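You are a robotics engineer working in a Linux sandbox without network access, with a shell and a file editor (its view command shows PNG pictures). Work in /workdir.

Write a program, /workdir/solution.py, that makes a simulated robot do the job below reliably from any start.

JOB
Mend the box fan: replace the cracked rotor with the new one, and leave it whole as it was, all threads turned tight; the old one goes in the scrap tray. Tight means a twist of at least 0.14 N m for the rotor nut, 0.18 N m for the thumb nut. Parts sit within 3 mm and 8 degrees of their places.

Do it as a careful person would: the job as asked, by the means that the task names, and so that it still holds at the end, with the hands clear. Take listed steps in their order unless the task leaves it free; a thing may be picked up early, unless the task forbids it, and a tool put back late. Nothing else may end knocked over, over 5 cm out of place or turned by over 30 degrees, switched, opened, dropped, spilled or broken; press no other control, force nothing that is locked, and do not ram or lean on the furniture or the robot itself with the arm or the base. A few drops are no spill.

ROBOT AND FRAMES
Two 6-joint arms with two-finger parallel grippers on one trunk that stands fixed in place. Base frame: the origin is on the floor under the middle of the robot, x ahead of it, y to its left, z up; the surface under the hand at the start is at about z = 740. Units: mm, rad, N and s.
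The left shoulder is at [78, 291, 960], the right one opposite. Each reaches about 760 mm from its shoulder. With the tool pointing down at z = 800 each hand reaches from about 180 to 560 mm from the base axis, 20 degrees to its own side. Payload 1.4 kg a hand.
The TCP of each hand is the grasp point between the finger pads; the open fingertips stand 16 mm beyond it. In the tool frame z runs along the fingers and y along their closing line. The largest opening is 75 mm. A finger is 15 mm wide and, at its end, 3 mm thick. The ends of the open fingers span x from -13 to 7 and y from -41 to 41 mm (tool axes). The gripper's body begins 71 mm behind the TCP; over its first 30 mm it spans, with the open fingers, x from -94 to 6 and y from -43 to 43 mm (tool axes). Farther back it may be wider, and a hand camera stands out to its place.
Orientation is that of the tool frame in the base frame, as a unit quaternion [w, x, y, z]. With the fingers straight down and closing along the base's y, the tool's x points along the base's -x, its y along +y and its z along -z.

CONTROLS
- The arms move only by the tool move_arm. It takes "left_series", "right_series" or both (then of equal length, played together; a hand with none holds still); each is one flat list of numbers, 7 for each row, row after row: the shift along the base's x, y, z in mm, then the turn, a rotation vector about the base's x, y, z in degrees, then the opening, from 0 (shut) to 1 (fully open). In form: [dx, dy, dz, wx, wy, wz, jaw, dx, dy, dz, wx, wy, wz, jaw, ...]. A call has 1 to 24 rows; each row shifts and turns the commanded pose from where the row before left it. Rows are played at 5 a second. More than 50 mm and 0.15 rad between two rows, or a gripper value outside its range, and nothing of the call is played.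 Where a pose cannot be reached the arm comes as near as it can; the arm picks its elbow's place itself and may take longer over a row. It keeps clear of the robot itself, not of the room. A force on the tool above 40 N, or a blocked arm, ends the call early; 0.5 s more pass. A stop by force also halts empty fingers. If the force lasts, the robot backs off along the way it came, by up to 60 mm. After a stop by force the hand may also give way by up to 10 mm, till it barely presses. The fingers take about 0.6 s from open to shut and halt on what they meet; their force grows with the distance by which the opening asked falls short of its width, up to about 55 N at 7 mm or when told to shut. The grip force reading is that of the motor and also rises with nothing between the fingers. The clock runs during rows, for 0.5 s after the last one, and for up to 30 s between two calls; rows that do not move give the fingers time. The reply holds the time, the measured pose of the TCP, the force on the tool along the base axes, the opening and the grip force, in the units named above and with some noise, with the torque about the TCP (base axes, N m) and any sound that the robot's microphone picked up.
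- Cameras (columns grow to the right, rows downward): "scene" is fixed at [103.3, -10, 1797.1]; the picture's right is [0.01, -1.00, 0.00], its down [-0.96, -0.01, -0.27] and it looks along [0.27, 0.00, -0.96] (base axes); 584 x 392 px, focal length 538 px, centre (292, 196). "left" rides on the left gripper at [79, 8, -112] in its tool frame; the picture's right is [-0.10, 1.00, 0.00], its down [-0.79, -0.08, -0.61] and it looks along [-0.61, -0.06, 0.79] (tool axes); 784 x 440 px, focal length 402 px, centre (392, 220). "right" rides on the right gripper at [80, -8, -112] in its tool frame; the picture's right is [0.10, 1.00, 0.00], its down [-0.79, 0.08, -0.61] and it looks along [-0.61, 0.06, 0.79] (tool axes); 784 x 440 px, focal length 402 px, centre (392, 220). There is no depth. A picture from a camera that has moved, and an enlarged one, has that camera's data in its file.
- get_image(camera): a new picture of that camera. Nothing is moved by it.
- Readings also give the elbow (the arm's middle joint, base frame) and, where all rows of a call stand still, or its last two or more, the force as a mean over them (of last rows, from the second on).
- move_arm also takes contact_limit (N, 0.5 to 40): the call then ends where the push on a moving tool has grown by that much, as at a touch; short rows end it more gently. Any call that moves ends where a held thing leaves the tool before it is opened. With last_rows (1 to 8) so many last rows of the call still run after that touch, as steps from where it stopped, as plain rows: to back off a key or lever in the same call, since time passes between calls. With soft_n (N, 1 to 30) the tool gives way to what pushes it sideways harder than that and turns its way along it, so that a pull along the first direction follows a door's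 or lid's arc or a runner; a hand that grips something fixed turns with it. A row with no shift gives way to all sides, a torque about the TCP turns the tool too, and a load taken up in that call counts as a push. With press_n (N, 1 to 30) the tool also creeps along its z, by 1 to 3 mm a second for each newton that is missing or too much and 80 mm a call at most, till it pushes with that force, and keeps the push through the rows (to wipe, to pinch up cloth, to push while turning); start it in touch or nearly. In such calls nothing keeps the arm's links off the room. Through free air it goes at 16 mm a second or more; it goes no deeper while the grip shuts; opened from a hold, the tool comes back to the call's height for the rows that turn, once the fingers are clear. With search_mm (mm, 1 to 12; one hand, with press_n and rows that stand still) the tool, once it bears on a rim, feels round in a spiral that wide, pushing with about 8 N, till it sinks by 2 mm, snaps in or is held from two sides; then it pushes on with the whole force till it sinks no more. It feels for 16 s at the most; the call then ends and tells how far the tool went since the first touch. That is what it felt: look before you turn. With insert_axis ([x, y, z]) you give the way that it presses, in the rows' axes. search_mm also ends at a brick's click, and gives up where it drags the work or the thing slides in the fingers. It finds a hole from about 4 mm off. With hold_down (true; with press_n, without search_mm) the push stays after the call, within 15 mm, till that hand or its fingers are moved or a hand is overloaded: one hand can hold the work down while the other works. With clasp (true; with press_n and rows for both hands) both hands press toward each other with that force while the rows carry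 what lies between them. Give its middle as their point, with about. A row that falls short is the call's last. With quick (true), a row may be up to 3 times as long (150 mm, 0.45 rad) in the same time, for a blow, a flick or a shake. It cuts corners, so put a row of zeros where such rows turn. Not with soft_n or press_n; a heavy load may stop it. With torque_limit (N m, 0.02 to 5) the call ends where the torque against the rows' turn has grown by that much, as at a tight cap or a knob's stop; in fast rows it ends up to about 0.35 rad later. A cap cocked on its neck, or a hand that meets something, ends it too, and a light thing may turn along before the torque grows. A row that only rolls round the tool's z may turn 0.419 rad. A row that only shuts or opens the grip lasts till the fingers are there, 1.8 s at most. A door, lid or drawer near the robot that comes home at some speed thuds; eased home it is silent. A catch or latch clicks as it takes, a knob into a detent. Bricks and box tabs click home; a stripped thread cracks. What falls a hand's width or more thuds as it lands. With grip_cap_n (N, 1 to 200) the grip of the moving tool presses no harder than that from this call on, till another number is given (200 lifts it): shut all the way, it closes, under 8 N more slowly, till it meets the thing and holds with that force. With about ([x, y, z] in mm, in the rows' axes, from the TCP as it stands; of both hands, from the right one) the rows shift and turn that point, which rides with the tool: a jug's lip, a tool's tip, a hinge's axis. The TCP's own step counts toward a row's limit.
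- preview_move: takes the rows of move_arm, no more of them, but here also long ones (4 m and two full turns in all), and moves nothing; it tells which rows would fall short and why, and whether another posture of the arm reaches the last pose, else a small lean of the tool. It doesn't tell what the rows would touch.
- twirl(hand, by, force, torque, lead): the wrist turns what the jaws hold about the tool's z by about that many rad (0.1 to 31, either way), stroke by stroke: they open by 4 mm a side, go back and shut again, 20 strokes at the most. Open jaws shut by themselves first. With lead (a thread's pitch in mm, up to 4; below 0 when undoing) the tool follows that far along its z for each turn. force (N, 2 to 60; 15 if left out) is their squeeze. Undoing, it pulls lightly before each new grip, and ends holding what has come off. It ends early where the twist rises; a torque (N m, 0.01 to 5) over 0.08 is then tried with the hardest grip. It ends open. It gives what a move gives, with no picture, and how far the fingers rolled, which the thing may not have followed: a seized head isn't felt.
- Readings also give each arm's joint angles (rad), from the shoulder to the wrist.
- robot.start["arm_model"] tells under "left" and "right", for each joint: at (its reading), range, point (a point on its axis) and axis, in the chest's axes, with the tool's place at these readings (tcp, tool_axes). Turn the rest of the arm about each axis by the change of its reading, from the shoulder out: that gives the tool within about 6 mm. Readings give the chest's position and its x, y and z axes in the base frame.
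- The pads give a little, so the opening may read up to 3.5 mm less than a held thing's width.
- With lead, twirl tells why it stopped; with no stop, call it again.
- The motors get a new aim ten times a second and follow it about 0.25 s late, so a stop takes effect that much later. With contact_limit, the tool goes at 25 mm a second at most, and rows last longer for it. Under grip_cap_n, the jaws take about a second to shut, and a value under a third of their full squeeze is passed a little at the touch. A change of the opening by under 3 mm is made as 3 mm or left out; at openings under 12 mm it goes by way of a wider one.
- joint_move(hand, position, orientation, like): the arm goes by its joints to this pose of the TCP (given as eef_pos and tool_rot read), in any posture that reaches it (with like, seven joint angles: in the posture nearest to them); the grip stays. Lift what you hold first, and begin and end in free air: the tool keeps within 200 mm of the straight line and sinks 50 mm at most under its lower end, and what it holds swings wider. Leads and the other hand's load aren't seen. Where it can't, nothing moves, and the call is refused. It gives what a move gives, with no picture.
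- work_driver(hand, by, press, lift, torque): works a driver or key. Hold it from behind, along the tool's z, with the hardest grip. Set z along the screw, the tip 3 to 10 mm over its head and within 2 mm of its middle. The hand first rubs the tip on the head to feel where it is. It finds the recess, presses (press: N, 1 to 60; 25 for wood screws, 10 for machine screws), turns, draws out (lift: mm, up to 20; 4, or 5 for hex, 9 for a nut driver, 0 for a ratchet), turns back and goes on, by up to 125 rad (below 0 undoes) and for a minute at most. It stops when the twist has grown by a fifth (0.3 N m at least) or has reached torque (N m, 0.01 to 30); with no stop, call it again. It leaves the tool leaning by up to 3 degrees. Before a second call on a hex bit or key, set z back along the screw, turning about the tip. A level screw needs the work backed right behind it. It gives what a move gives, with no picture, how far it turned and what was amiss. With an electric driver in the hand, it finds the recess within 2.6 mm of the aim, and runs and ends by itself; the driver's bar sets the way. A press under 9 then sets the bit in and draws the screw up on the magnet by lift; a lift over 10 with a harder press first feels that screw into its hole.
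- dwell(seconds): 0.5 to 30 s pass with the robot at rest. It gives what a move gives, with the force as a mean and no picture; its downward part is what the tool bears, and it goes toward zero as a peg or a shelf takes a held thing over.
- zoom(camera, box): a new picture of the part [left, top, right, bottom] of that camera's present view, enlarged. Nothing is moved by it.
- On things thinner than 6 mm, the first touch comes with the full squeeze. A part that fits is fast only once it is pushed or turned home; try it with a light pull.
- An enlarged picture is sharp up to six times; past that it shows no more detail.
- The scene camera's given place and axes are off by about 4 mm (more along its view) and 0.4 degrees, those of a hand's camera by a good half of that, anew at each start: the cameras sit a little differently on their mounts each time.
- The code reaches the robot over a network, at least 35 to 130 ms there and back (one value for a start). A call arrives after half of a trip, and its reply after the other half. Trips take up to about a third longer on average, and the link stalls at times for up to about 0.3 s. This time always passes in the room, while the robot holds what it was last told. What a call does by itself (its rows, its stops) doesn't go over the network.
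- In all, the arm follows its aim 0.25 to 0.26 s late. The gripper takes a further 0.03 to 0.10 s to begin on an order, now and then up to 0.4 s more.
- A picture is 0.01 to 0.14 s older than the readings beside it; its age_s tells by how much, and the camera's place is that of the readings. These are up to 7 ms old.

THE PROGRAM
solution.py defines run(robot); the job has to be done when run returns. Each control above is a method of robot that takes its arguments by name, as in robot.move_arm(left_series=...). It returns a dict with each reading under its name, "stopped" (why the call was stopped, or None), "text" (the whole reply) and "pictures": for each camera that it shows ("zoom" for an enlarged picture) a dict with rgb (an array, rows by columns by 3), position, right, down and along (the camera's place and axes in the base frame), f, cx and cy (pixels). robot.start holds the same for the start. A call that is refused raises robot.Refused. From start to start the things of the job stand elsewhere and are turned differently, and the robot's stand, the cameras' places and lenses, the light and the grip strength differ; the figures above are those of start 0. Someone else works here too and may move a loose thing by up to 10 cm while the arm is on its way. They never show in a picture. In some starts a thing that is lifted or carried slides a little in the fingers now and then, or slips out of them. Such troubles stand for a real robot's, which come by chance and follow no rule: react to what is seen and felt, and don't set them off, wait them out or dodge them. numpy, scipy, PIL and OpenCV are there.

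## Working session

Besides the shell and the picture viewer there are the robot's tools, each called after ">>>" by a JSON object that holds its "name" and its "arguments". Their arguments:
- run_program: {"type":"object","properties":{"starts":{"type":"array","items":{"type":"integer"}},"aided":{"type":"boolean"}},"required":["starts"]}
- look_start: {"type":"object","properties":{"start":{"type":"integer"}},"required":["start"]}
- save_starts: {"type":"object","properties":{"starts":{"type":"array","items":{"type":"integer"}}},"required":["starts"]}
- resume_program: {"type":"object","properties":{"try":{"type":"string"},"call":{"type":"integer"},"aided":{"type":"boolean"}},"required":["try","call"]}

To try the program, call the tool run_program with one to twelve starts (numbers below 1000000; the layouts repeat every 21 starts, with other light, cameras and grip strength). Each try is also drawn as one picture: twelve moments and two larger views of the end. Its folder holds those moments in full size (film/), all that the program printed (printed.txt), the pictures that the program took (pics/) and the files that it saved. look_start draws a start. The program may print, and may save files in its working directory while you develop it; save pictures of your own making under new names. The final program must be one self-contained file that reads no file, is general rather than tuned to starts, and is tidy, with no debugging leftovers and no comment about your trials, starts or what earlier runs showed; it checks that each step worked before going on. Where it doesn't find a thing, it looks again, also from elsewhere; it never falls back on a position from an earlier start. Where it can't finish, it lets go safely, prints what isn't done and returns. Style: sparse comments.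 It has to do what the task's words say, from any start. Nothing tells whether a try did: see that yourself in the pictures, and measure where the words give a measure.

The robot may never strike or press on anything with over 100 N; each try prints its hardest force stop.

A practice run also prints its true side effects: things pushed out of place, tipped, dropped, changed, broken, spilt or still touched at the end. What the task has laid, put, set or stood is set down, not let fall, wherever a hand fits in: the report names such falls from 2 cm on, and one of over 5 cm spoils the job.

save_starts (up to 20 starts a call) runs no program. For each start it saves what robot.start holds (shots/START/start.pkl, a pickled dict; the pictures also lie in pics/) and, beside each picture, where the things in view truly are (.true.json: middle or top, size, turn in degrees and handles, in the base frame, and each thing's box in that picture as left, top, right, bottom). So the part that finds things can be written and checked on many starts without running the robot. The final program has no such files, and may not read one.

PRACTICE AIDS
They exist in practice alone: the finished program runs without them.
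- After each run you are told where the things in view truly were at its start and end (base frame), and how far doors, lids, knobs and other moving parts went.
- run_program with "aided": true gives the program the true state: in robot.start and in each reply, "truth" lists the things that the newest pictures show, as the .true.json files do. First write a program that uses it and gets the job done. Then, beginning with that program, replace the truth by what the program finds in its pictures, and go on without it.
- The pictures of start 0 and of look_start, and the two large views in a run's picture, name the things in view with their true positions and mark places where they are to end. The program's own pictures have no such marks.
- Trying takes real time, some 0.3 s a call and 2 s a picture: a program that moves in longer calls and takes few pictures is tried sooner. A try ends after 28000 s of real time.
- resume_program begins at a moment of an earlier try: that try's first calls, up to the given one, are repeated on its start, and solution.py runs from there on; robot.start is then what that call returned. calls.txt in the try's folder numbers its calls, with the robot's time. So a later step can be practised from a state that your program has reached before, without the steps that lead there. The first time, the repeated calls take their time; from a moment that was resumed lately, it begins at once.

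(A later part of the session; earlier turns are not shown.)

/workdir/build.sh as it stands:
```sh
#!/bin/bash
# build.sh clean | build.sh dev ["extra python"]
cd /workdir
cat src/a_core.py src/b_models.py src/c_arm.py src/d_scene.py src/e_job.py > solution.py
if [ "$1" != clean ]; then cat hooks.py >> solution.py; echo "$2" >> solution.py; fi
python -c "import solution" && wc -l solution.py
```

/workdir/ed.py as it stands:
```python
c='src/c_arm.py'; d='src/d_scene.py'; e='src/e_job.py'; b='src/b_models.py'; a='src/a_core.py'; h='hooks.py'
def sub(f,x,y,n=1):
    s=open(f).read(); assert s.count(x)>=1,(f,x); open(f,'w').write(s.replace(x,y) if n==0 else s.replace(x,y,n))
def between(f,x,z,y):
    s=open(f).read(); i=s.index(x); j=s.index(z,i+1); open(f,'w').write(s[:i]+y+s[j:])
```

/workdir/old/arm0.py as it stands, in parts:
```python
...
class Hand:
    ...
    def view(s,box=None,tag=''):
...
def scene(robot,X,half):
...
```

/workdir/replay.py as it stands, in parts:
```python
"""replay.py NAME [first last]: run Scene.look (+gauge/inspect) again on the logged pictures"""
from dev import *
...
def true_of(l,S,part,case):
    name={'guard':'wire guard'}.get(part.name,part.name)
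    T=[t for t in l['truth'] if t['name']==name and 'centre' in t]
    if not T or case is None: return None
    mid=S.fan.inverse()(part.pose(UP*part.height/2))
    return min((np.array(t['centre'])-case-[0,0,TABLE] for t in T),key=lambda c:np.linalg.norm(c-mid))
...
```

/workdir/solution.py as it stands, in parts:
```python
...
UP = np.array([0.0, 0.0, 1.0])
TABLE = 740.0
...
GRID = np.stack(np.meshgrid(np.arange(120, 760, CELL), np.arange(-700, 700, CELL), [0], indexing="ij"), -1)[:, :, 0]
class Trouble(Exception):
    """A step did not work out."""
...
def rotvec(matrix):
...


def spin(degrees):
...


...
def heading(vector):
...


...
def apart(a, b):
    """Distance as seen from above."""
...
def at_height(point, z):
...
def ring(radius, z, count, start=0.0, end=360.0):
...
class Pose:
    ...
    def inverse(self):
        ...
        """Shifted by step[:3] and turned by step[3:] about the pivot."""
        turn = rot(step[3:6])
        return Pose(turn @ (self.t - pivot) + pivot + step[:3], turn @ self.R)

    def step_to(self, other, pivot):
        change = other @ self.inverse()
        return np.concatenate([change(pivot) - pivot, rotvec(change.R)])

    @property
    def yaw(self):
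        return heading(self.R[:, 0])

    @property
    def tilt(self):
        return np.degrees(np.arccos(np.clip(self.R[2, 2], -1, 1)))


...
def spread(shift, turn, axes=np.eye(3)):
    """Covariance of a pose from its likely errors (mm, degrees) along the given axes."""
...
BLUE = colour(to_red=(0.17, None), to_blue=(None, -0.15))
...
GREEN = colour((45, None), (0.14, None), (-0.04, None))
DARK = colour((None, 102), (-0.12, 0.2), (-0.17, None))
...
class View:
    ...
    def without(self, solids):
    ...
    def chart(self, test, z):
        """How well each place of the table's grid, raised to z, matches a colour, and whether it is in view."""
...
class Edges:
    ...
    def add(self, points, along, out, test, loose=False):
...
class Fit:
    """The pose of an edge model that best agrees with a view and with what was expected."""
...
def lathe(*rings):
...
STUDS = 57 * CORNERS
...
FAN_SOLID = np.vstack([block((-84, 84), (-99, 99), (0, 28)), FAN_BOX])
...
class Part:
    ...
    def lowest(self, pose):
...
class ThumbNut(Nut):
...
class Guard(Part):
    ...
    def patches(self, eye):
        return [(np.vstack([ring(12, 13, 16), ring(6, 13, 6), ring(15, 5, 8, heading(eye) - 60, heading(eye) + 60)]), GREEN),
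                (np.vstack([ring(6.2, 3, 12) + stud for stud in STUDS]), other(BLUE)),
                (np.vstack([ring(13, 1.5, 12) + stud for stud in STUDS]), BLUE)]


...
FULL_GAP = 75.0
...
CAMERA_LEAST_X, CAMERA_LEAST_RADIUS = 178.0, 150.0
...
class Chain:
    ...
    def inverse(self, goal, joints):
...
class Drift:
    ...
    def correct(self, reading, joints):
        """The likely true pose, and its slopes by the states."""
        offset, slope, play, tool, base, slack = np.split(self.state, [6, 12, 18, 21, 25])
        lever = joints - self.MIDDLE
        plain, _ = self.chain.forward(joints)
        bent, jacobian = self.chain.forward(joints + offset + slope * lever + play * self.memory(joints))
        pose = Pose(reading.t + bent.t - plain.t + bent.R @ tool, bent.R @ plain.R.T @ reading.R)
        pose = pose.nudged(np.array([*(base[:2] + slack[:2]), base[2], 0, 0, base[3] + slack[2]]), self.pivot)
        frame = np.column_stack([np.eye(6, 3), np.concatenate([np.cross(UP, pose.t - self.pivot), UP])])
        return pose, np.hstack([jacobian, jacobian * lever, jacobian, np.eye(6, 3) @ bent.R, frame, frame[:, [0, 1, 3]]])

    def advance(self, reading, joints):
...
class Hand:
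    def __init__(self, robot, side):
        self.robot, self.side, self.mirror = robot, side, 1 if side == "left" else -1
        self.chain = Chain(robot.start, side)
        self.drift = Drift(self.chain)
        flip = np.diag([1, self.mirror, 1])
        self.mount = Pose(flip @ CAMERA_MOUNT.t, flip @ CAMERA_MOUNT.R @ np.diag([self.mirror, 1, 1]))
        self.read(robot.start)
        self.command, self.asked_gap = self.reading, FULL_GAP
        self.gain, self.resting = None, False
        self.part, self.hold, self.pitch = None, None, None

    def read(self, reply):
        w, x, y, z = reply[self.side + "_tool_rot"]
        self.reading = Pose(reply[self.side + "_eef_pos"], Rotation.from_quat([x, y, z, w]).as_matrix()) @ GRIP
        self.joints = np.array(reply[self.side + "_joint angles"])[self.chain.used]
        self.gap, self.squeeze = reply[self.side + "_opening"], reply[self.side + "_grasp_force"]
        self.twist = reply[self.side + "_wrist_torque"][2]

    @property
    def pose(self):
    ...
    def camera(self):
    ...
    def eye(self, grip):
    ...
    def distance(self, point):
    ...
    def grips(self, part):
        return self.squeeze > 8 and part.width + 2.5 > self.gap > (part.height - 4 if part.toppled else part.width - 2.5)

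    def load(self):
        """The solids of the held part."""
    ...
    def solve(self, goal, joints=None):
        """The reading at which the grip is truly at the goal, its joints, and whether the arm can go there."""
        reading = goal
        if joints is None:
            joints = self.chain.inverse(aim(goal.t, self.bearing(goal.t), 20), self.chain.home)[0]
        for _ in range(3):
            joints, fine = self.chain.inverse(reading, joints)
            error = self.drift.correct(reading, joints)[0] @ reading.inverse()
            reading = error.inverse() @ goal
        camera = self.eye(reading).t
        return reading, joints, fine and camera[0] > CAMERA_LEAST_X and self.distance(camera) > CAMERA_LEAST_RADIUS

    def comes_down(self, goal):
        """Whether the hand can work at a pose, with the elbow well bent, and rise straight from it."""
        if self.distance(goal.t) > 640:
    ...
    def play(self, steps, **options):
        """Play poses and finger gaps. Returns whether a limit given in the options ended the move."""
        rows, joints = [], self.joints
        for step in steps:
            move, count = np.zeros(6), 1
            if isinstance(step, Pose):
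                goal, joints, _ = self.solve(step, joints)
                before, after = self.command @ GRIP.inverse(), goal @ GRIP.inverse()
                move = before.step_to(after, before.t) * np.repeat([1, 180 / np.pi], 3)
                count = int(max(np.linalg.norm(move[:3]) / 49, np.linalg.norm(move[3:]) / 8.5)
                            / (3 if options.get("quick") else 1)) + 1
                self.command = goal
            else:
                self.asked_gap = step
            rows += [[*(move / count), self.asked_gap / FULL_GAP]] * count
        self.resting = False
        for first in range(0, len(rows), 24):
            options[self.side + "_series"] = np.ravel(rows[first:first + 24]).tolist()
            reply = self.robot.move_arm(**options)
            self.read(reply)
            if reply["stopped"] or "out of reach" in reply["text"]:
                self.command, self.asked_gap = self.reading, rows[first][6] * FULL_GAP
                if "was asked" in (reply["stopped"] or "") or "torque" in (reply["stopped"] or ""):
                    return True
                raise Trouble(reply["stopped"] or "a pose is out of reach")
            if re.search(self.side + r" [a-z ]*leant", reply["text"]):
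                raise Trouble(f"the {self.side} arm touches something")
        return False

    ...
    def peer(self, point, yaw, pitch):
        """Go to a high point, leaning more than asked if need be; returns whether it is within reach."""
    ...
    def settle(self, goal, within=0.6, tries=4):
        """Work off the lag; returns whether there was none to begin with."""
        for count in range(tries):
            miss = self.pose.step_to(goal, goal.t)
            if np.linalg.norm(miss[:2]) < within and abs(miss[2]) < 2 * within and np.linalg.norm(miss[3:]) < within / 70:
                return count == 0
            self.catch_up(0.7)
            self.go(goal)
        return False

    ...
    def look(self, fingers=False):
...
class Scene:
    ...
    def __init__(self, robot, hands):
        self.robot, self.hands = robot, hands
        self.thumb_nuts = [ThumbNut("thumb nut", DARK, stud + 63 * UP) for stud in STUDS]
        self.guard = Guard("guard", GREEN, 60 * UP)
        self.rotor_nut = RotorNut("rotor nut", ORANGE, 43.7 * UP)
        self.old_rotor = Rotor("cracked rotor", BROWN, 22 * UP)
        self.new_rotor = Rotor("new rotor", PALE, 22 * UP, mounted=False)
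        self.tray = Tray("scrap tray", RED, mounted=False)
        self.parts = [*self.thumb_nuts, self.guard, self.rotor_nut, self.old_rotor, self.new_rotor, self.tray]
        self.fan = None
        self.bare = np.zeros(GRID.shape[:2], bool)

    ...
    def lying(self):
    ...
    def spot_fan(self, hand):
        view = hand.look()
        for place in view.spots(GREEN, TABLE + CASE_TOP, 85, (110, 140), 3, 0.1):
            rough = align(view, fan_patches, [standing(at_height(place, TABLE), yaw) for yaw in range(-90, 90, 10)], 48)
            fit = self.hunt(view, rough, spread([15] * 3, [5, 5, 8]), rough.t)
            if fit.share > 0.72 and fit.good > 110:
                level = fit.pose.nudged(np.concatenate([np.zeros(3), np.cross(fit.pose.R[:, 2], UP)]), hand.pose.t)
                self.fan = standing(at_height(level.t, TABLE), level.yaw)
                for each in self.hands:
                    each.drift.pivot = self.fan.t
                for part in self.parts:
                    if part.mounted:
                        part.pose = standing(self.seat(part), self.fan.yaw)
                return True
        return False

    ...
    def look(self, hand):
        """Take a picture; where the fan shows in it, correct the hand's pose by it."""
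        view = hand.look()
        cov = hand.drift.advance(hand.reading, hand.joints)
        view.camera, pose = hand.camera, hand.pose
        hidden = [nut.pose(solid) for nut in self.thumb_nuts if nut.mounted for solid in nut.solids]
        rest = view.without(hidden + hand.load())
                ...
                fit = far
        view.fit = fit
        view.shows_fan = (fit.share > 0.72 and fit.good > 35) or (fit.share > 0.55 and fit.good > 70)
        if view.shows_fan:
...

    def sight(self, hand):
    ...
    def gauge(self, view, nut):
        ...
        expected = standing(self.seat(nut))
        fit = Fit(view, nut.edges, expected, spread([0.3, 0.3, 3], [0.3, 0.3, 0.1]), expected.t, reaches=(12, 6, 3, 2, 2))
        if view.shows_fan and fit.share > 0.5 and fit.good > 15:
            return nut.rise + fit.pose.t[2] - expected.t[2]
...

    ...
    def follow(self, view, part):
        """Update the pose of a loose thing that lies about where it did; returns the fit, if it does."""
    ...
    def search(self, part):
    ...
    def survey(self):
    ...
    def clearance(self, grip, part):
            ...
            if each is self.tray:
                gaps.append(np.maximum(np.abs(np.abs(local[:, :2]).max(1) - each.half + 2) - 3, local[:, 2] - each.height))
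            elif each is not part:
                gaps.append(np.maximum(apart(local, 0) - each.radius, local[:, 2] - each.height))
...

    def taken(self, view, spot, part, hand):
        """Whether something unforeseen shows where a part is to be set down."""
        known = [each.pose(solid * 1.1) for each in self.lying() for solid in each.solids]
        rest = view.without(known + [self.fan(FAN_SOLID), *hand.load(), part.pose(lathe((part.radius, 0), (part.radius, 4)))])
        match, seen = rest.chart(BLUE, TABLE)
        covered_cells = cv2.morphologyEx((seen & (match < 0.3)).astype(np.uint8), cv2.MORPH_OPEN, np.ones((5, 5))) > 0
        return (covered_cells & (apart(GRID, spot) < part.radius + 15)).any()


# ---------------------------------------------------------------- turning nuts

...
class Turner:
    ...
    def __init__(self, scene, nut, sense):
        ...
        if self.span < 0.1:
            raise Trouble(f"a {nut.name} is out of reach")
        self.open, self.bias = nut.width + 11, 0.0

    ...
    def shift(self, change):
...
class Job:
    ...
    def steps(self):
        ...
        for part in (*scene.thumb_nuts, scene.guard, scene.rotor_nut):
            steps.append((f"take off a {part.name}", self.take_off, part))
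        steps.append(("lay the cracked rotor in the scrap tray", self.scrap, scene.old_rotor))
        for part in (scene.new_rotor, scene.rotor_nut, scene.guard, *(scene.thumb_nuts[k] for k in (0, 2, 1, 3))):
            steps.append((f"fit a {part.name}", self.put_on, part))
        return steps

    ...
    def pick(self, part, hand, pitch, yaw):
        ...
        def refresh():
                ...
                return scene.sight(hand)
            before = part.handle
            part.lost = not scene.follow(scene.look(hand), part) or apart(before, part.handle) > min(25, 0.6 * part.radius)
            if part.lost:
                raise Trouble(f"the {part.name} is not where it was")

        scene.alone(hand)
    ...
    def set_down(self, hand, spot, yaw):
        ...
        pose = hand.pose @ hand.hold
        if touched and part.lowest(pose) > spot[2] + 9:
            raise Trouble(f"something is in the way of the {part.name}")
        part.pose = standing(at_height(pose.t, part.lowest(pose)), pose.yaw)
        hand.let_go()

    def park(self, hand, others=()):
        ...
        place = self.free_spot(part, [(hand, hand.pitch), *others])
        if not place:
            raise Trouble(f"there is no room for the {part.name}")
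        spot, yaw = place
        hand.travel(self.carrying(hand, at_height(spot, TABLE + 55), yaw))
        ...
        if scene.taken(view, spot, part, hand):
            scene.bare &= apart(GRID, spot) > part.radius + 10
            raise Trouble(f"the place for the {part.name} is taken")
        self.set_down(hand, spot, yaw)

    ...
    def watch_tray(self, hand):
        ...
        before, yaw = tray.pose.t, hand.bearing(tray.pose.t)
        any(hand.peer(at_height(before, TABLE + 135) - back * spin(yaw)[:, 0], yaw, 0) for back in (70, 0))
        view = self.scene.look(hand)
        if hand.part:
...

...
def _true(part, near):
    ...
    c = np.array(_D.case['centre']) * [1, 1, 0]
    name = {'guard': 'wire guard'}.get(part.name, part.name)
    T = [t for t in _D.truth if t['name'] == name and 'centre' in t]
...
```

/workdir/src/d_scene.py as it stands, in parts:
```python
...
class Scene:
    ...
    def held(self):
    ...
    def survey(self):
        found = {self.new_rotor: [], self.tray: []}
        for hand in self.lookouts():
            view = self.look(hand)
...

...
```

```bash
cd /workdir
python - <<'EOF'
from ed import *
# poses at which the arm fell short
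sub(c,'''        self.gain, self.resting = None, False
''','''        self.gain, self.resting, self.barred = None, False, []
''')
sub(c,'''        self.twist = reply[self.side + "_wrist_torque"][2]
''','')
sub(c,'''        camera = self.eye(reading).t
        return reading, joints, fine and camera[0] > CAMERA_LEAST_X and self.distance(camera) > CAMERA_LEAST_RADIUS
''','''        camera = self.eye(reading).t
        fine = fine and camera[0] > CAMERA_LEAST_X and self.distance(camera) > CAMERA_LEAST_RADIUS
        barred = any(apart(goal.t, pose.t) < 25 and (goal @ pose.inverse()).angle < 12 for pose in self.barred)
        return reading, joints, fine and not barred
''')
sub(a,'''    @property
    def tilt(self):''','''    @property
    def angle(self):
        return np.degrees(np.linalg.norm(rotvec(self.R)))

    @property
    def tilt(self):''')
between(c,'            if reply["stopped"] or "out of reach"','            if re.search(','''            reason = reply["stopped"] or ("a pose is out of reach" if "out of reach" in reply["text"] else "")
            if reason:
                self.command, self.asked_gap = self.reading, rows[first][6] * FULL_GAP
                if "was asked" in reason or "torque" in reason:
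                    return True
                if "out of reach" in reply["text"]:
                    self.barred += [self.pose, *[step for step in steps if isinstance(step, Pose)][-1:]]
                raise Trouble(reason)
''')
sub(c,'''        return self.squeeze > 8 and part.width + 2.5 > self.gap > (part.height - 4 if part.toppled else part.width - 2.5)
''','''        least = part.height - 4 if part.toppled else part.width - 2.5
        return self.squeeze > 8 and least < self.gap < part.width + 2.5
''')
sub(c,'''        return pose, np.hstack([jacobian, jacobian * lever, jacobian, np.eye(6, 3) @ bent.R, frame, frame[:, [0, 1, 3]]])
''','''        slopes = [jacobian, jacobian * lever, jacobian, np.eye(6, 3) @ bent.R, frame, frame[:, [0, 1, 3]]]
        return pose, np.hstack(slopes)
''')
sub(c,'''            miss = self.pose.step_to(goal, goal.t)
            if np.linalg.norm(miss[:2]) < within and abs(miss[2]) < 2 * within and np.linalg.norm(miss[3:]) < within / 70:
''','''            shift, turn = np.split(self.pose.step_to(goal, goal.t), 2)
            if max(apart(shift, 0), abs(shift[2]) / 2, 70 * np.linalg.norm(turn)) < within:
''')
sub(d,'''        view.fit = fit
''','')
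sub(d,'''        fit = Fit(view, nut.edges, expected, spread([0.3, 0.3, 3], [0.3, 0.3, 0.1]), expected.t, reaches=(12, 6, 3, 2, 2))
''','''        cov = spread([0.3, 0.3, 3], [0.3, 0.3, 0.1])
        fit = Fit(view, nut.edges, expected, cov, expected.t, reaches=(12, 6, 3, 2, 2))
''')
sub(d,'''                gaps.append(np.maximum(np.abs(np.abs(local[:, :2]).max(1) - each.half + 2) - 3, local[:, 2] - each.height))
''','''                from_wall = np.abs(np.abs(local[:, :2]).max(1) - each.half + 2) - 3
                gaps.append(np.maximum(from_wall, local[:, 2] - each.height))
''')
s=open(d).read(); i=s.index('    def taken(self')
open(d,'w').write(s[:i]+'''    def taken(self, view, spot, part, hand):
        """Whether something unforeseen shows where a part is to be set down; it is noted as not bare."""
        known = [each.pose(solid * 1.1) for each in self.lying() for solid in each.solids]
        known += [self.fan(FAN_SOLID), *hand.load(), part.pose(lathe((part.radius, 0), (part.radius, 4)))]
        match, seen = view.without(known).chart(BLUE, TABLE)
        strange = cv2.morphologyEx((seen & (match < 0.3)).astype(np.uint8), cv2.MORPH_OPEN, np.ones((5, 5))) > 0
        strange &= apart(GRID, spot) < part.radius + 15
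        self.bare &= ~strange
        return strange.any()
''')
sub(e,'''        if not place:
            raise Trouble(f"there is no room''','''        if not place:
            scene.survey()
            raise Trouble(f"there is no room''')
sub(e,'''            scene.bare &= apart(GRID, spot) > part.radius + 10
''','')
sub(e,'''        if touched and part.lowest(pose) > spot[2] + 9:
''','''        if touched and part.lowest(pose) > spot[2] + 9:
            self.scene.bare &= apart(GRID, spot) > 10
''')
sub(e,'''            before = part.handle
            part.lost = not scene.follow(scene.look(hand), part) or apart(before, part.handle) > min(25, 0.6 * part.radius)
            if part.lost:
                raise Trouble(f"the {part.name} is not where it was")
''','''            before, leeway = part.handle, min(25, 0.6 * part.radius)
            part.lost = not scene.follow(scene.look(hand), part) or apart(before, part.handle) > leeway
            if part.lost:
                raise Trouble(f"the {part.name} is not where it was")
''')
sub(e,'''            if part.mounted:
                return scene.sight(hand)
''','''            if part.mounted:
                scene.sight(hand)
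                return
''')
sub(e,'''        any(hand.peer(at_height(before, TABLE + 135) - back * spin(yaw)[:, 0], yaw, 0) for back in (70, 0))
''','''        for back in (70, 0):
            if hand.peer(at_height(before, TABLE + 135) - back * spin(yaw)[:, 0], yaw, 0):
                break
''')
sub(e,'f"take off a {part.name}"','f"take off the {part.name}"')
sub(e,'f"fit a {part.name}"','f"fit the {part.name}"')
sub(e,'f"a {nut.name}','f"the {nut.name}',0)
sub(d,'''[ThumbNut("thumb nut", DARK, stud + 63 * UP) for stud in STUDS]''','''[ThumbNut(f"thumb nut {k + 1}", DARK, stud + 63 * UP) for k, stud in enumerate(STUDS)]''')
sub(d,'''        self.thumb_nuts = [ThumbNut(f"thumb nut {k + 1}", DARK, stud + 63 * UP) for k, stud in enumerate(STUDS)]''','''        self.thumb_nuts = [ThumbNut(f"{rank} thumb nut", DARK, stud + 63 * UP)
                           for rank, stud in zip(("first", "second", "third", "fourth"), STUDS)]''')
sub(b,'''        return [(np.vstack([ring(12, 13, 16), ring(6, 13, 6), ring(15, 5, 8, heading(eye) - 60, heading(eye) + 60)]), GREEN),
''','''        flank = ring(15, 5, 8, heading(eye) - 60, heading(eye) + 60)
        return [(np.vstack([ring(12, 13, 16), ring(6, 13, 6), flank]), GREEN),
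''')
sub(h,"name = {'guard': 'wire guard'}.get(part.name, part.name)","name = 'thumb nut' if 'thumb' in part.name else {'guard': 'wire guard'}.get(part.name, part.name)")
sub('replay.py',"name={'guard':'wire guard'}.get(part.name,part.name)","name='thumb nut' if 'thumb' in part.name else {'guard':'wire guard'}.get(part.name,part.name)")
EOF
./build.sh clean; awk 'length>120{print FILENAME": "FNR": "length}' src/*.py; python -m pyflakes solution.py 2>&1 | head; python - <<'EOF'
import ast,re,collections
s=open('/workdir/solution.py').read(); t=ast.parse(s)
words=collections.Counter(re.findall(r'[A-Za-z_]\w*',s))
names=set()
for n in ast.walk(t):
    if isinstance(n,(ast.FunctionDef,ast.ClassDef)): names.add(n.name)
    if isinstance(n,ast.Name) and isinstance(n.ctx,ast.Store): names.add(n.id)
    if isinstance(n,ast.Attribute) and isinstance(n.ctx,ast.Store): names.add(n.attr)
    if isinstance(n,ast.arg): names.add(n.arg)
print([n for n in names if words[n]<2])
EOF
```

```text
1698 solution.py
python3.13: No module named pyflakes
['__add__', '__call__', '__matmul__']
```

```bash
cd /workdir && python - <<'EOF'
from ed import *
sub(d,'''        found = {self.new_rotor: [], self.tray: []}
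''','''        found = {part: [] for part in (self.new_rotor, self.tray) if not part.mounted and part not in self.held()}
''')
EOF
./build.sh dev
```

```text
1834 solution.py
```

>>> {"name": "run_program", "arguments": {"starts": [105,106,107,109,110,111,112,116,120,121,122,117], "aided": true}}

```text
start 105: the program ran to its end; ended at 1339 s after 818 calls; force stops 0; side effects: none; picture: runs/033_start105/film.png
truly, at the start (base frame, mm): new rotor middle [364.0, 324.0, 751.0], turned -42.0 degrees; wire guard middle [358.0, 10.0, 807.0], turned -90.0 degrees; rotor nut middle [358.0, 10.0, 792.0], turned -90.0 degrees; thumb nut middle [301.0, 67.0, 813.0], turned -90.0 degrees; thumb nut middle [415.0, 67.0, 813.0], turned -90.0 degrees; thumb nut middle [301.0, -47.0, 813.0], turned -90.0 degrees; thumb nut middle [415.0, -47.0, 813.0], turned -90.0 degrees; cracked rotor middle [358.0, 10.0, 773.0], turned -90.0 degrees; scrap tray top [418.0, -290.0, 744.0], turned -90.0 degrees; box fan case middle [358.0, 10.0, 781.0], turned -90.0 degrees; scrap tray middle [418.0, -290.0, 757.0], turned -90.0 degrees; box fan leaflet middle [663.0, 91.0, 873.0], turned -76.0 degrees
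truly, at the end (base frame, mm): new rotor middle [358.0, 10.0, 773.0], turned -90.0 degrees; wire guard middle [358.0, 9.0, 807.0], turned -90.0 degrees; rotor nut middle [358.0, 10.0, 792.0], turned -81.0 degrees; thumb nut middle [301.0, 67.0, 813.0], turned -108.0 degrees; thumb nut middle [415.0, 66.0, 813.0], turned -105.0 degrees; thumb nut middle [301.0, -47.0, 813.0], turned -110.0 degrees; thumb nut middle [415.0, -48.0, 813.0], turned -100.0 degrees; cracked rotor middle [421.0, -291.0, 755.0], turned -135.0 degrees; scrap tray top [418.0, -290.0, 744.0], turned -90.0 degrees; scrap tray middle [418.0, -290.0, 757.0], turned -90.0 degrees; box fan case middle [358.0, 10.0, 781.0], turned -90.0 degrees
The fan is mended.
calls 818 t 1339.3 real 1653

start 106: the program ran to its end; ended at 1509 s after 914 calls; force stops 0; side effects: none; picture: runs/033_start106/film.png
truly, at the start (base frame, mm): new rotor middle [418.0, 445.0, 751.0], turned -68.0 degrees; wire guard middle [458.0, 110.0, 807.0], turned -90.0 degrees; thumb nut middle [401.0, 167.0, 813.0], turned -90.0 degrees; thumb nut middle [515.0, 167.0, 813.0], turned -90.0 degrees; thumb nut middle [401.0, 53.0, 813.0], turned -90.0 degrees; thumb nut middle [515.0, 53.0, 813.0], turned -90.0 degrees; cracked rotor middle [458.0, 110.0, 773.0], turned -90.0 degrees; scrap tray top [518.0, -190.0, 744.0], turned -90.0 degrees; box fan case middle [458.0, 110.0, 781.0], turned -90.0 degrees; scrap tray middle [518.0, -190.0, 757.0], turned -90.0 degrees; box fan leaflet middle [726.0, 103.0, 873.0], turned -92.0 degrees
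truly, at the end (base frame, mm): new rotor middle [458.0, 109.0, 773.0], turned -151.0 degrees; wire guard middle [458.0, 111.0, 807.0], turned -90.0 degrees; rotor nut middle [458.0, 110.0, 792.0], turned -74.0 degrees; thumb nut middle [400.0, 166.0, 813.0], turned -111.0 degrees; thumb nut middle [514.0, 167.0, 813.0], turned -107.0 degrees; thumb nut middle [401.0, 52.0, 813.0], turned 167.0 degrees; thumb nut middle [515.0, 53.0, 813.0], turned 175.0 degrees; cracked rotor middle [522.0, -194.0, 755.0], turned -119.0 degrees; scrap tray top [518.0, -190.0, 744.0], turned -90.0 degrees; scrap tray middle [518.0, -190.0, 757.0], turned -90.0 degrees; box fan case middle [458.0, 110.0, 781.0], turned -90.0 degrees
The fan is mended.
calls 914 t 1509.4 real 1864

start 107: the program ran to its end; ended at 1523 s after 915 calls; force stops 0; side effects: none; picture: runs/033_start107/film.png
truly, at the start (base frame, mm): new rotor middle [368.0, 110.0, 751.0], turned -25.0 degrees; wire guard middle [458.0, -90.0, 807.0], turned -90.0 degrees; rotor nut middle [458.0, -90.0, 792.0], turned -90.0 degrees; thumb nut middle [401.0, -33.0, 813.0], turned -90.0 degrees; thumb nut middle [515.0, -33.0, 813.0], turned -90.0 degrees; thumb nut middle [401.0, -147.0, 813.0], turned -90.0 degrees; thumb nut middle [515.0, -147.0, 813.0], turned -90.0 degrees; cracked rotor middle [458.0, -90.0, 773.0], turned -90.0 degrees; scrap tray top [518.0, -390.0, 744.0], turned -90.0 degrees; box fan case middle [458.0, -90.0, 781.0], turned -90.0 degrees; scrap tray middle [518.0, -390.0, 757.0], turned -90.0 degrees
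truly, at the end (base frame, mm): new rotor middle [458.0, -90.0, 773.0], turned -39.0 degrees; wire guard middle [459.0, -90.0, 807.0], turned -91.0 degrees; rotor nut middle [458.0, -90.0, 792.0], turned -77.0 degrees; thumb nut middle [401.0, -32.0, 813.0], turned -108.0 degrees; thumb nut middle [515.0, -33.0, 813.0], turned -150.0 degrees; thumb nut middle [400.0, -146.0, 813.0], turned -105.0 degrees; thumb nut middle [514.0, -147.0, 813.0], turned 121.0 degrees; cracked rotor middle [519.0, -390.0, 755.0], turned -128.0 degrees; scrap tray top [518.0, -390.0, 744.0], turned -90.0 degrees; scrap tray middle [518.0, -390.0, 757.0], turned -90.0 degrees; box fan case middle [458.0, -90.0, 781.0], turned -90.0 degrees
The fan is mended.
calls 915 t 1523.4 real 1895

start 109: the program ran to its end; ended at 1493 s after 948 calls; force stops 0; side effects: none; picture: runs/033_start109/film.png
truly, at the start (base frame, mm): new rotor middle [509.0, 155.0, 751.0], turned 42.0 degrees; wire guard middle [458.0, -40.0, 807.0], turned -90.0 degrees; rotor nut middle [458.0, -40.0, 792.0], turned -90.0 degrees; thumb nut middle [401.0, 17.0, 813.0], turned -90.0 degrees; thumb nut middle [515.0, 17.0, 813.0], turned -90.0 degrees; thumb nut middle [401.0, -97.0, 813.0], turned -90.0 degrees; thumb nut middle [515.0, -97.0, 813.0], turned -90.0 degrees; cracked rotor middle [458.0, -40.0, 773.0], turned -90.0 degrees; scrap tray top [518.0, -340.0, 744.0], turned -90.0 degrees; box fan case middle [458.0, -40.0, 781.0], turned -90.0 degrees; scrap tray middle [518.0, -340.0, 757.0], turned -90.0 degrees
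truly, at the end (base frame, mm): new rotor middle [458.0, -41.0, 773.0], turned 21.0 degrees; wire guard middle [458.0, -40.0, 807.0], turned -89.0 degrees; rotor nut middle [458.0, -40.0, 792.0], turned -80.0 degrees; thumb nut middle [400.0, 16.0, 813.0], turned -113.0 degrees; thumb nut middle [514.0, 17.0, 813.0], turned -178.0 degrees; thumb nut middle [401.0, -98.0, 813.0], turned -110.0 degrees; thumb nut middle [515.0, -97.0, 813.0], turned -109.0 degrees; cracked rotor middle [520.0, -339.0, 755.0], turned -127.0 degrees; scrap tray top [518.0, -340.0, 744.0], turned -90.0 degrees; scrap tray middle [518.0, -340.0, 757.0], turned -90.0 degrees; box fan case middle [458.0, -40.0, 781.0], turned -90.0 degrees
  [call 410, t 695, step 8] Trouble: the new rotor is not where it was
  [call 481, t 765, step 9] Trouble: the rotor nut is not where it was
The fan is mended.
calls 948 t 1492.7 real 1853

start 110: the program ran to its end; ended at 1392 s after 863 calls; force stops 0; side effects: none; picture: runs/033_start110/film.png
truly, at the start (base frame, mm): new rotor middle [416.0, 127.0, 751.0], turned 66.0 degrees; wire guard middle [408.0, -40.0, 807.0], turned -90.0 degrees; rotor nut middle [408.0, -40.0, 792.0], turned -90.0 degrees; thumb nut middle [351.0, 17.0, 813.0], turned -90.0 degrees; thumb nut middle [465.0, 17.0, 813.0], turned -90.0 degrees; thumb nut middle [351.0, -97.0, 813.0], turned -90.0 degrees; thumb nut middle [465.0, -97.0, 813.0], turned -90.0 degrees; cracked rotor middle [408.0, -40.0, 773.0], turned -90.0 degrees; scrap tray top [468.0, -340.0, 744.0], turned -90.0 degrees; box fan case middle [408.0, -40.0, 781.0], turned -90.0 degrees; scrap tray middle [468.0, -340.0, 757.0], turned -90.0 degrees
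truly, at the end (base frame, mm): new rotor middle [407.0, -40.0, 773.0], turned 55.0 degrees; wire guard middle [407.0, -40.0, 807.0], turned -90.0 degrees; rotor nut middle [408.0, -41.0, 792.0], turned -77.0 degrees; thumb nut middle [350.0, 16.0, 813.0], turned -115.0 degrees; thumb nut middle [464.0, 17.0, 813.0], turned 127.0 degrees; thumb nut middle [351.0, -98.0, 813.0], turned -153.0 degrees; thumb nut middle [465.0, -97.0, 813.0], turned -111.0 degrees; cracked rotor middle [469.0, -340.0, 755.0], turned -131.0 degrees; scrap tray top [468.0, -340.0, 744.0], turned -90.0 degrees; scrap tray middle [468.0, -340.0, 757.0], turned -90.0 degrees; box fan case middle [408.0, -41.0, 781.0], turned -90.0 degrees
The fan is mended.
calls 863 t 1392.2 real 1723

start 111: the program ran to its end; ended at 1406 s after 862 calls; force stops 0; side effects: none; picture: runs/033_start111/film.png
truly, at the start (base frame, mm): new rotor middle [302.0, 187.0, 751.0], turned 84.0 degrees; wire guard middle [358.0, -40.0, 807.0], turned -90.0 degrees; rotor nut middle [358.0, -40.0, 792.0], turned -90.0 degrees; thumb nut middle [301.0, 17.0, 813.0], turned -90.0 degrees; thumb nut middle [415.0, 17.0, 813.0], turned -90.0 degrees; thumb nut middle [301.0, -97.0, 813.0], turned -90.0 degrees; thumb nut middle [415.0, -97.0, 813.0], turned -90.0 degrees; cracked rotor middle [358.0, -40.0, 773.0], turned -90.0 degrees; scrap tray top [418.0, -340.0, 744.0], turned -90.0 degrees; box fan case middle [358.0, -40.0, 781.0], turned -90.0 degrees; scrap tray middle [418.0, -340.0, 757.0], turned -90.0 degrees; box fan leaflet middle [623.0, 3.0, 873.0], turned -92.0 degrees
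truly, at the end (base frame, mm): new rotor middle [357.0, -41.0, 773.0], turned 59.0 degrees; wire guard middle [357.0, -41.0, 807.0], turned -90.0 degrees; rotor nut middle [357.0, -41.0, 792.0], turned -80.0 degrees; thumb nut middle [300.0, 16.0, 813.0], turned -108.0 degrees; thumb nut middle [414.0, 17.0, 813.0], turned -113.0 degrees; thumb nut middle [301.0, -98.0, 813.0], turned -106.0 degrees; thumb nut middle [415.0, -97.0, 813.0], turned -107.0 degrees; cracked rotor middle [420.0, -341.0, 755.0], turned -139.0 degrees; scrap tray top [418.0, -340.0, 744.0], turned -90.0 degrees; scrap tray middle [418.0, -340.0, 757.0], turned -90.0 degrees; box fan case middle [357.0, -41.0, 781.0], turned -90.0 degrees
The fan is mended.
calls 862 t 1405.6 real 1727

start 112: the program ran to its end; ended at 1566 s after 902 calls; force stops 0; side effects: none; picture: runs/033_start112/film.png
truly, at the start (base frame, mm): new rotor middle [327.0, 175.0, 751.0], turned 84.0 degrees; wire guard middle [458.0, 10.0, 807.0], turned -90.0 degrees; rotor nut middle [458.0, 10.0, 792.0], turned -90.0 degrees; thumb nut middle [401.0, 67.0, 813.0], turned -90.0 degrees; thumb nut middle [515.0, 67.0, 813.0], turned -90.0 degrees; thumb nut middle [401.0, -47.0, 813.0], turned -90.0 degrees; thumb nut middle [515.0, -47.0, 813.0], turned -90.0 degrees; cracked rotor middle [458.0, 10.0, 773.0], turned -90.0 degrees; scrap tray top [518.0, -290.0, 744.0], turned -90.0 degrees; box fan case middle [458.0, 10.0, 781.0], turned -90.0 degrees; scrap tray middle [518.0, -290.0, 757.0], turned -90.0 degrees; box fan leaflet middle [717.0, 123.0, 873.0], turned -103.0 degrees
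truly, at the end (base frame, mm): new rotor middle [458.0, 9.0, 773.0], turned 74.0 degrees; wire guard middle [458.0, 10.0, 807.0], turned -90.0 degrees; rotor nut middle [458.0, 9.0, 792.0], turned 111.0 degrees; thumb nut middle [400.0, 66.0, 813.0], turned -114.0 degrees; thumb nut middle [514.0, 67.0, 813.0], turned -101.0 degrees; thumb nut middle [401.0, -48.0, 813.0], turned -105.0 degrees; thumb nut middle [515.0, -47.0, 813.0], turned 151.0 degrees; cracked rotor middle [520.0, -291.0, 755.0], turned -127.0 degrees; scrap tray top [518.0, -290.0, 744.0], turned -90.0 degrees; scrap tray middle [518.0, -290.0, 757.0], turned -90.0 degrees; box fan case middle [458.0, 9.0, 781.0], turned -90.0 degrees
The fan is mended.
calls 902 t 1566.1 real 1957

start 116: the program ran to its end; ended at 1518 s after 941 calls; force stops 0; side effects: none; picture: runs/033_start116/film.png
truly, at the start (base frame, mm): new rotor middle [610.0, 287.0, 751.0], turned -78.0 degrees; wire guard middle [458.0, 10.0, 807.0], turned -90.0 degrees; rotor nut middle [458.0, 10.0, 792.0], turned -90.0 degrees; thumb nut middle [401.0, 67.0, 813.0], turned -90.0 degrees; thumb nut middle [515.0, 67.0, 813.0], turned -90.0 degrees; thumb nut middle [401.0, -47.0, 813.0], turned -90.0 degrees; thumb nut middle [515.0, -47.0, 813.0], turned -90.0 degrees; cracked rotor middle [458.0, 10.0, 773.0], turned -90.0 degrees; scrap tray top [518.0, -290.0, 744.0], turned -90.0 degrees; box fan case middle [458.0, 10.0, 781.0], turned -90.0 degrees; scrap tray middle [518.0, -290.0, 757.0], turned -90.0 degrees
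truly, at the end (base frame, mm): new rotor middle [458.0, 9.0, 773.0], turned -118.0 degrees; wire guard middle [458.0, 10.0, 807.0], turned -90.0 degrees; rotor nut middle [458.0, 9.0, 792.0], turned -80.0 degrees; thumb nut middle [401.0, 67.0, 813.0], turned -113.0 degrees; thumb nut middle [515.0, 66.0, 813.0], turned 100.0 degrees; thumb nut middle [400.0, -47.0, 813.0], turned -107.0 degrees; thumb nut middle [514.0, -48.0, 813.0], turned 76.0 degrees; cracked rotor middle [519.0, -291.0, 755.0], turned -133.0 degrees; scrap tray top [518.0, -290.0, 744.0], turned -90.0 degrees; scrap tray middle [518.0, -290.0, 757.0], turned -90.0 degrees; box fan case middle [458.0, 9.0, 781.0], turned -90.0 degrees
The fan is mended.
calls 941 t 1518.1 real 1823

start 120: the program ran to its end; ended at 1619 s after 974 calls; force stops 0; side effects: none; picture: runs/033_start120/film.png
truly, at the start (base frame, mm): new rotor middle [523.0, 147.0, 751.0], turned -35.0 degrees; wire guard middle [458.0, -40.0, 807.0], turned -90.0 degrees; rotor nut middle [458.0, -40.0, 792.0], turned -90.0 degrees; thumb nut middle [401.0, 17.0, 813.0], turned -90.0 degrees; thumb nut middle [515.0, 17.0, 813.0], turned -90.0 degrees; thumb nut middle [401.0, -97.0, 813.0], turned -90.0 degrees; thumb nut middle [515.0, -97.0, 813.0], turned -90.0 degrees; cracked rotor middle [458.0, -40.0, 773.0], turned -90.0 degrees; scrap tray top [518.0, -340.0, 744.0], turned -90.0 degrees; box fan case middle [458.0, -40.0, 781.0], turned -90.0 degrees; scrap tray middle [518.0, -340.0, 757.0], turned -90.0 degrees
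truly, at the end (base frame, mm): new rotor middle [458.0, -41.0, 773.0], turned -45.0 degrees; wire guard middle [457.0, -40.0, 807.0], turned -90.0 degrees; rotor nut middle [458.0, -40.0, 792.0], turned -86.0 degrees; thumb nut middle [400.0, 16.0, 813.0], turned -112.0 degrees; thumb nut middle [514.0, 17.0, 813.0], turned 170.0 degrees; thumb nut middle [401.0, -98.0, 813.0], turned -108.0 degrees; thumb nut middle [515.0, -97.0, 813.0], turned 130.0 degrees; cracked rotor middle [518.0, -339.0, 755.0], turned -141.0 degrees; scrap tray top [518.0, -340.0, 744.0], turned -90.0 degrees; scrap tray middle [518.0, -340.0, 757.0], turned -90.0 degrees; box fan case middle [458.0, -40.0, 781.0], turned -90.0 degrees
  [call 608, t 1009, step 11] Trouble: the first thumb nut is not where it was
The fan is mended.
calls 974 t 1619.1 real 1961

start 121: the program ran to its end; ended at 1469 s after 861 calls; force stops 0; side effects: none; picture: runs/033_start121/film.png
truly, at the start (base frame, mm): new rotor middle [350.0, 169.0, 751.0], turned -150.0 degrees; wire guard middle [358.0, -40.0, 807.0], turned -90.0 degrees; rotor nut middle [358.0, -40.0, 792.0], turned -90.0 degrees; thumb nut middle [301.0, 17.0, 813.0], turned -90.0 degrees; thumb nut middle [415.0, 17.0, 813.0], turned -90.0 degrees; thumb nut middle [301.0, -97.0, 813.0], turned -90.0 degrees; thumb nut middle [415.0, -97.0, 813.0], turned -90.0 degrees; cracked rotor middle [358.0, -40.0, 773.0], turned -90.0 degrees; scrap tray top [418.0, -340.0, 744.0], turned -90.0 degrees; box fan case middle [358.0, -40.0, 781.0], turned -90.0 degrees; scrap tray middle [418.0, -340.0, 757.0], turned -90.0 degrees; box fan leaflet middle [646.0, 35.0, 873.0], turned -90.0 degrees
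truly, at the end (base frame, mm): new rotor middle [358.0, -40.0, 773.0], turned -174.0 degrees; wire guard middle [358.0, -40.0, 807.0], turned -89.0 degrees; rotor nut middle [358.0, -40.0, 792.0], turned -78.0 degrees; thumb nut middle [300.0, 16.0, 813.0], turned -113.0 degrees; thumb nut middle [414.0, 17.0, 813.0], turned -93.0 degrees; thumb nut middle [301.0, -98.0, 813.0], turned -106.0 degrees; thumb nut middle [415.0, -97.0, 813.0], turned -112.0 degrees; cracked rotor middle [419.0, -339.0, 755.0], turned -138.0 degrees; scrap tray top [418.0, -340.0, 744.0], turned -90.0 degrees; scrap tray middle [418.0, -340.0, 757.0], turned -90.0 degrees; box fan case middle [358.0, -40.0, 781.0], turned -90.0 degrees
The fan is mended.
calls 861 t 1468.9 real 1837

start 122: the program ran to its end; ended at 1382 s after 862 calls; force stops 0; side effects: none; picture: runs/033_start122/film.png
truly, at the start (base frame, mm): new rotor middle [503.0, 279.0, 751.0], turned 80.0 degrees; wire guard middle [408.0, 110.0, 807.0], turned -90.0 degrees; rotor nut middle [408.0, 110.0, 792.0], turned -90.0 degrees; thumb nut middle [351.0, 167.0, 813.0], turned -90.0 degrees; thumb nut middle [465.0, 167.0, 813.0], turned -90.0 degrees; thumb nut middle [351.0, 53.0, 813.0], turned -90.0 degrees; thumb nut middle [465.0, 53.0, 813.0], turned -90.0 degrees; cracked rotor middle [408.0, 110.0, 773.0], turned -90.0 degrees; scrap tray top [468.0, -190.0, 744.0], turned -90.0 degrees; box fan case middle [408.0, 110.0, 781.0], turned -90.0 degrees; scrap tray middle [468.0, -190.0, 757.0], turned -90.0 degrees
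truly, at the end (base frame, mm): new rotor middle [408.0, 110.0, 773.0], turned 46.0 degrees; wire guard middle [408.0, 110.0, 807.0], turned -89.0 degrees; rotor nut middle [408.0, 110.0, 792.0], turned -78.0 degrees; thumb nut middle [350.0, 166.0, 813.0], turned -108.0 degrees; thumb nut middle [464.0, 167.0, 813.0], turned -110.0 degrees; thumb nut middle [351.0, 52.0, 813.0], turned 175.0 degrees; thumb nut middle [465.0, 53.0, 813.0], turned -174.0 degrees; cracked rotor middle [468.0, -197.0, 755.0], turned -122.0 degrees; scrap tray top [468.0, -190.0, 744.0], turned -90.0 degrees; box fan case middle [408.0, 110.0, 781.0], turned -89.0 degrees; scrap tray middle [468.0, -190.0, 757.0], turned -90.0 degrees
  [call 386, t 670, step 8] Trouble: the new rotor is not where it was
The fan is mended.
calls 862 t 1381.8 real 1699

start 117: the program ran to its end; ended at 1391 s after 848 calls; force stops 0; side effects: none; picture: runs/033_start117/film.png
truly, at the start (base frame, mm): new rotor middle [367.0, 334.0, 751.0], turned 116.0 degrees; wire guard middle [358.0, 110.0, 807.0], turned -90.0 degrees; rotor nut middle [358.0, 110.0, 792.0], turned -90.0 degrees; thumb nut middle [301.0, 167.0, 813.0], turned -90.0 degrees; thumb nut middle [415.0, 167.0, 813.0], turned -90.0 degrees; thumb nut middle [301.0, 53.0, 813.0], turned -90.0 degrees; thumb nut middle [415.0, 53.0, 813.0], turned -90.0 degrees; cracked rotor middle [358.0, 110.0, 773.0], turned -90.0 degrees; scrap tray top [418.0, -190.0, 744.0], turned -90.0 degrees; box fan case middle [358.0, 110.0, 781.0], turned -90.0 degrees; scrap tray middle [418.0, -190.0, 757.0], turned -90.0 degrees; box fan leaflet middle [662.0, 3.0, 873.0], turned -89.0 degrees
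truly, at the end (base frame, mm): new rotor middle [357.0, 109.0, 773.0], turned 77.0 degrees; wire guard middle [358.0, 110.0, 807.0], turned -90.0 degrees; rotor nut middle [358.0, 109.0, 792.0], turned -87.0 degrees; thumb nut middle [301.0, 167.0, 813.0], turned -114.0 degrees; thumb nut middle [415.0, 166.0, 813.0], turned -114.0 degrees; thumb nut middle [300.0, 53.0, 813.0], turned -164.0 degrees; thumb nut middle [414.0, 52.0, 813.0], turned -71.0 degrees; cracked rotor middle [419.0, -191.0, 755.0], turned -125.0 degrees; scrap tray top [418.0, -190.0, 744.0], turned -90.0 degrees; scrap tray middle [418.0, -190.0, 757.0], turned -90.0 degrees; box fan case middle [358.0, 109.0, 781.0], turned -90.0 degrees
The fan is mended.
calls 848 t 1391.3 real 1711
```

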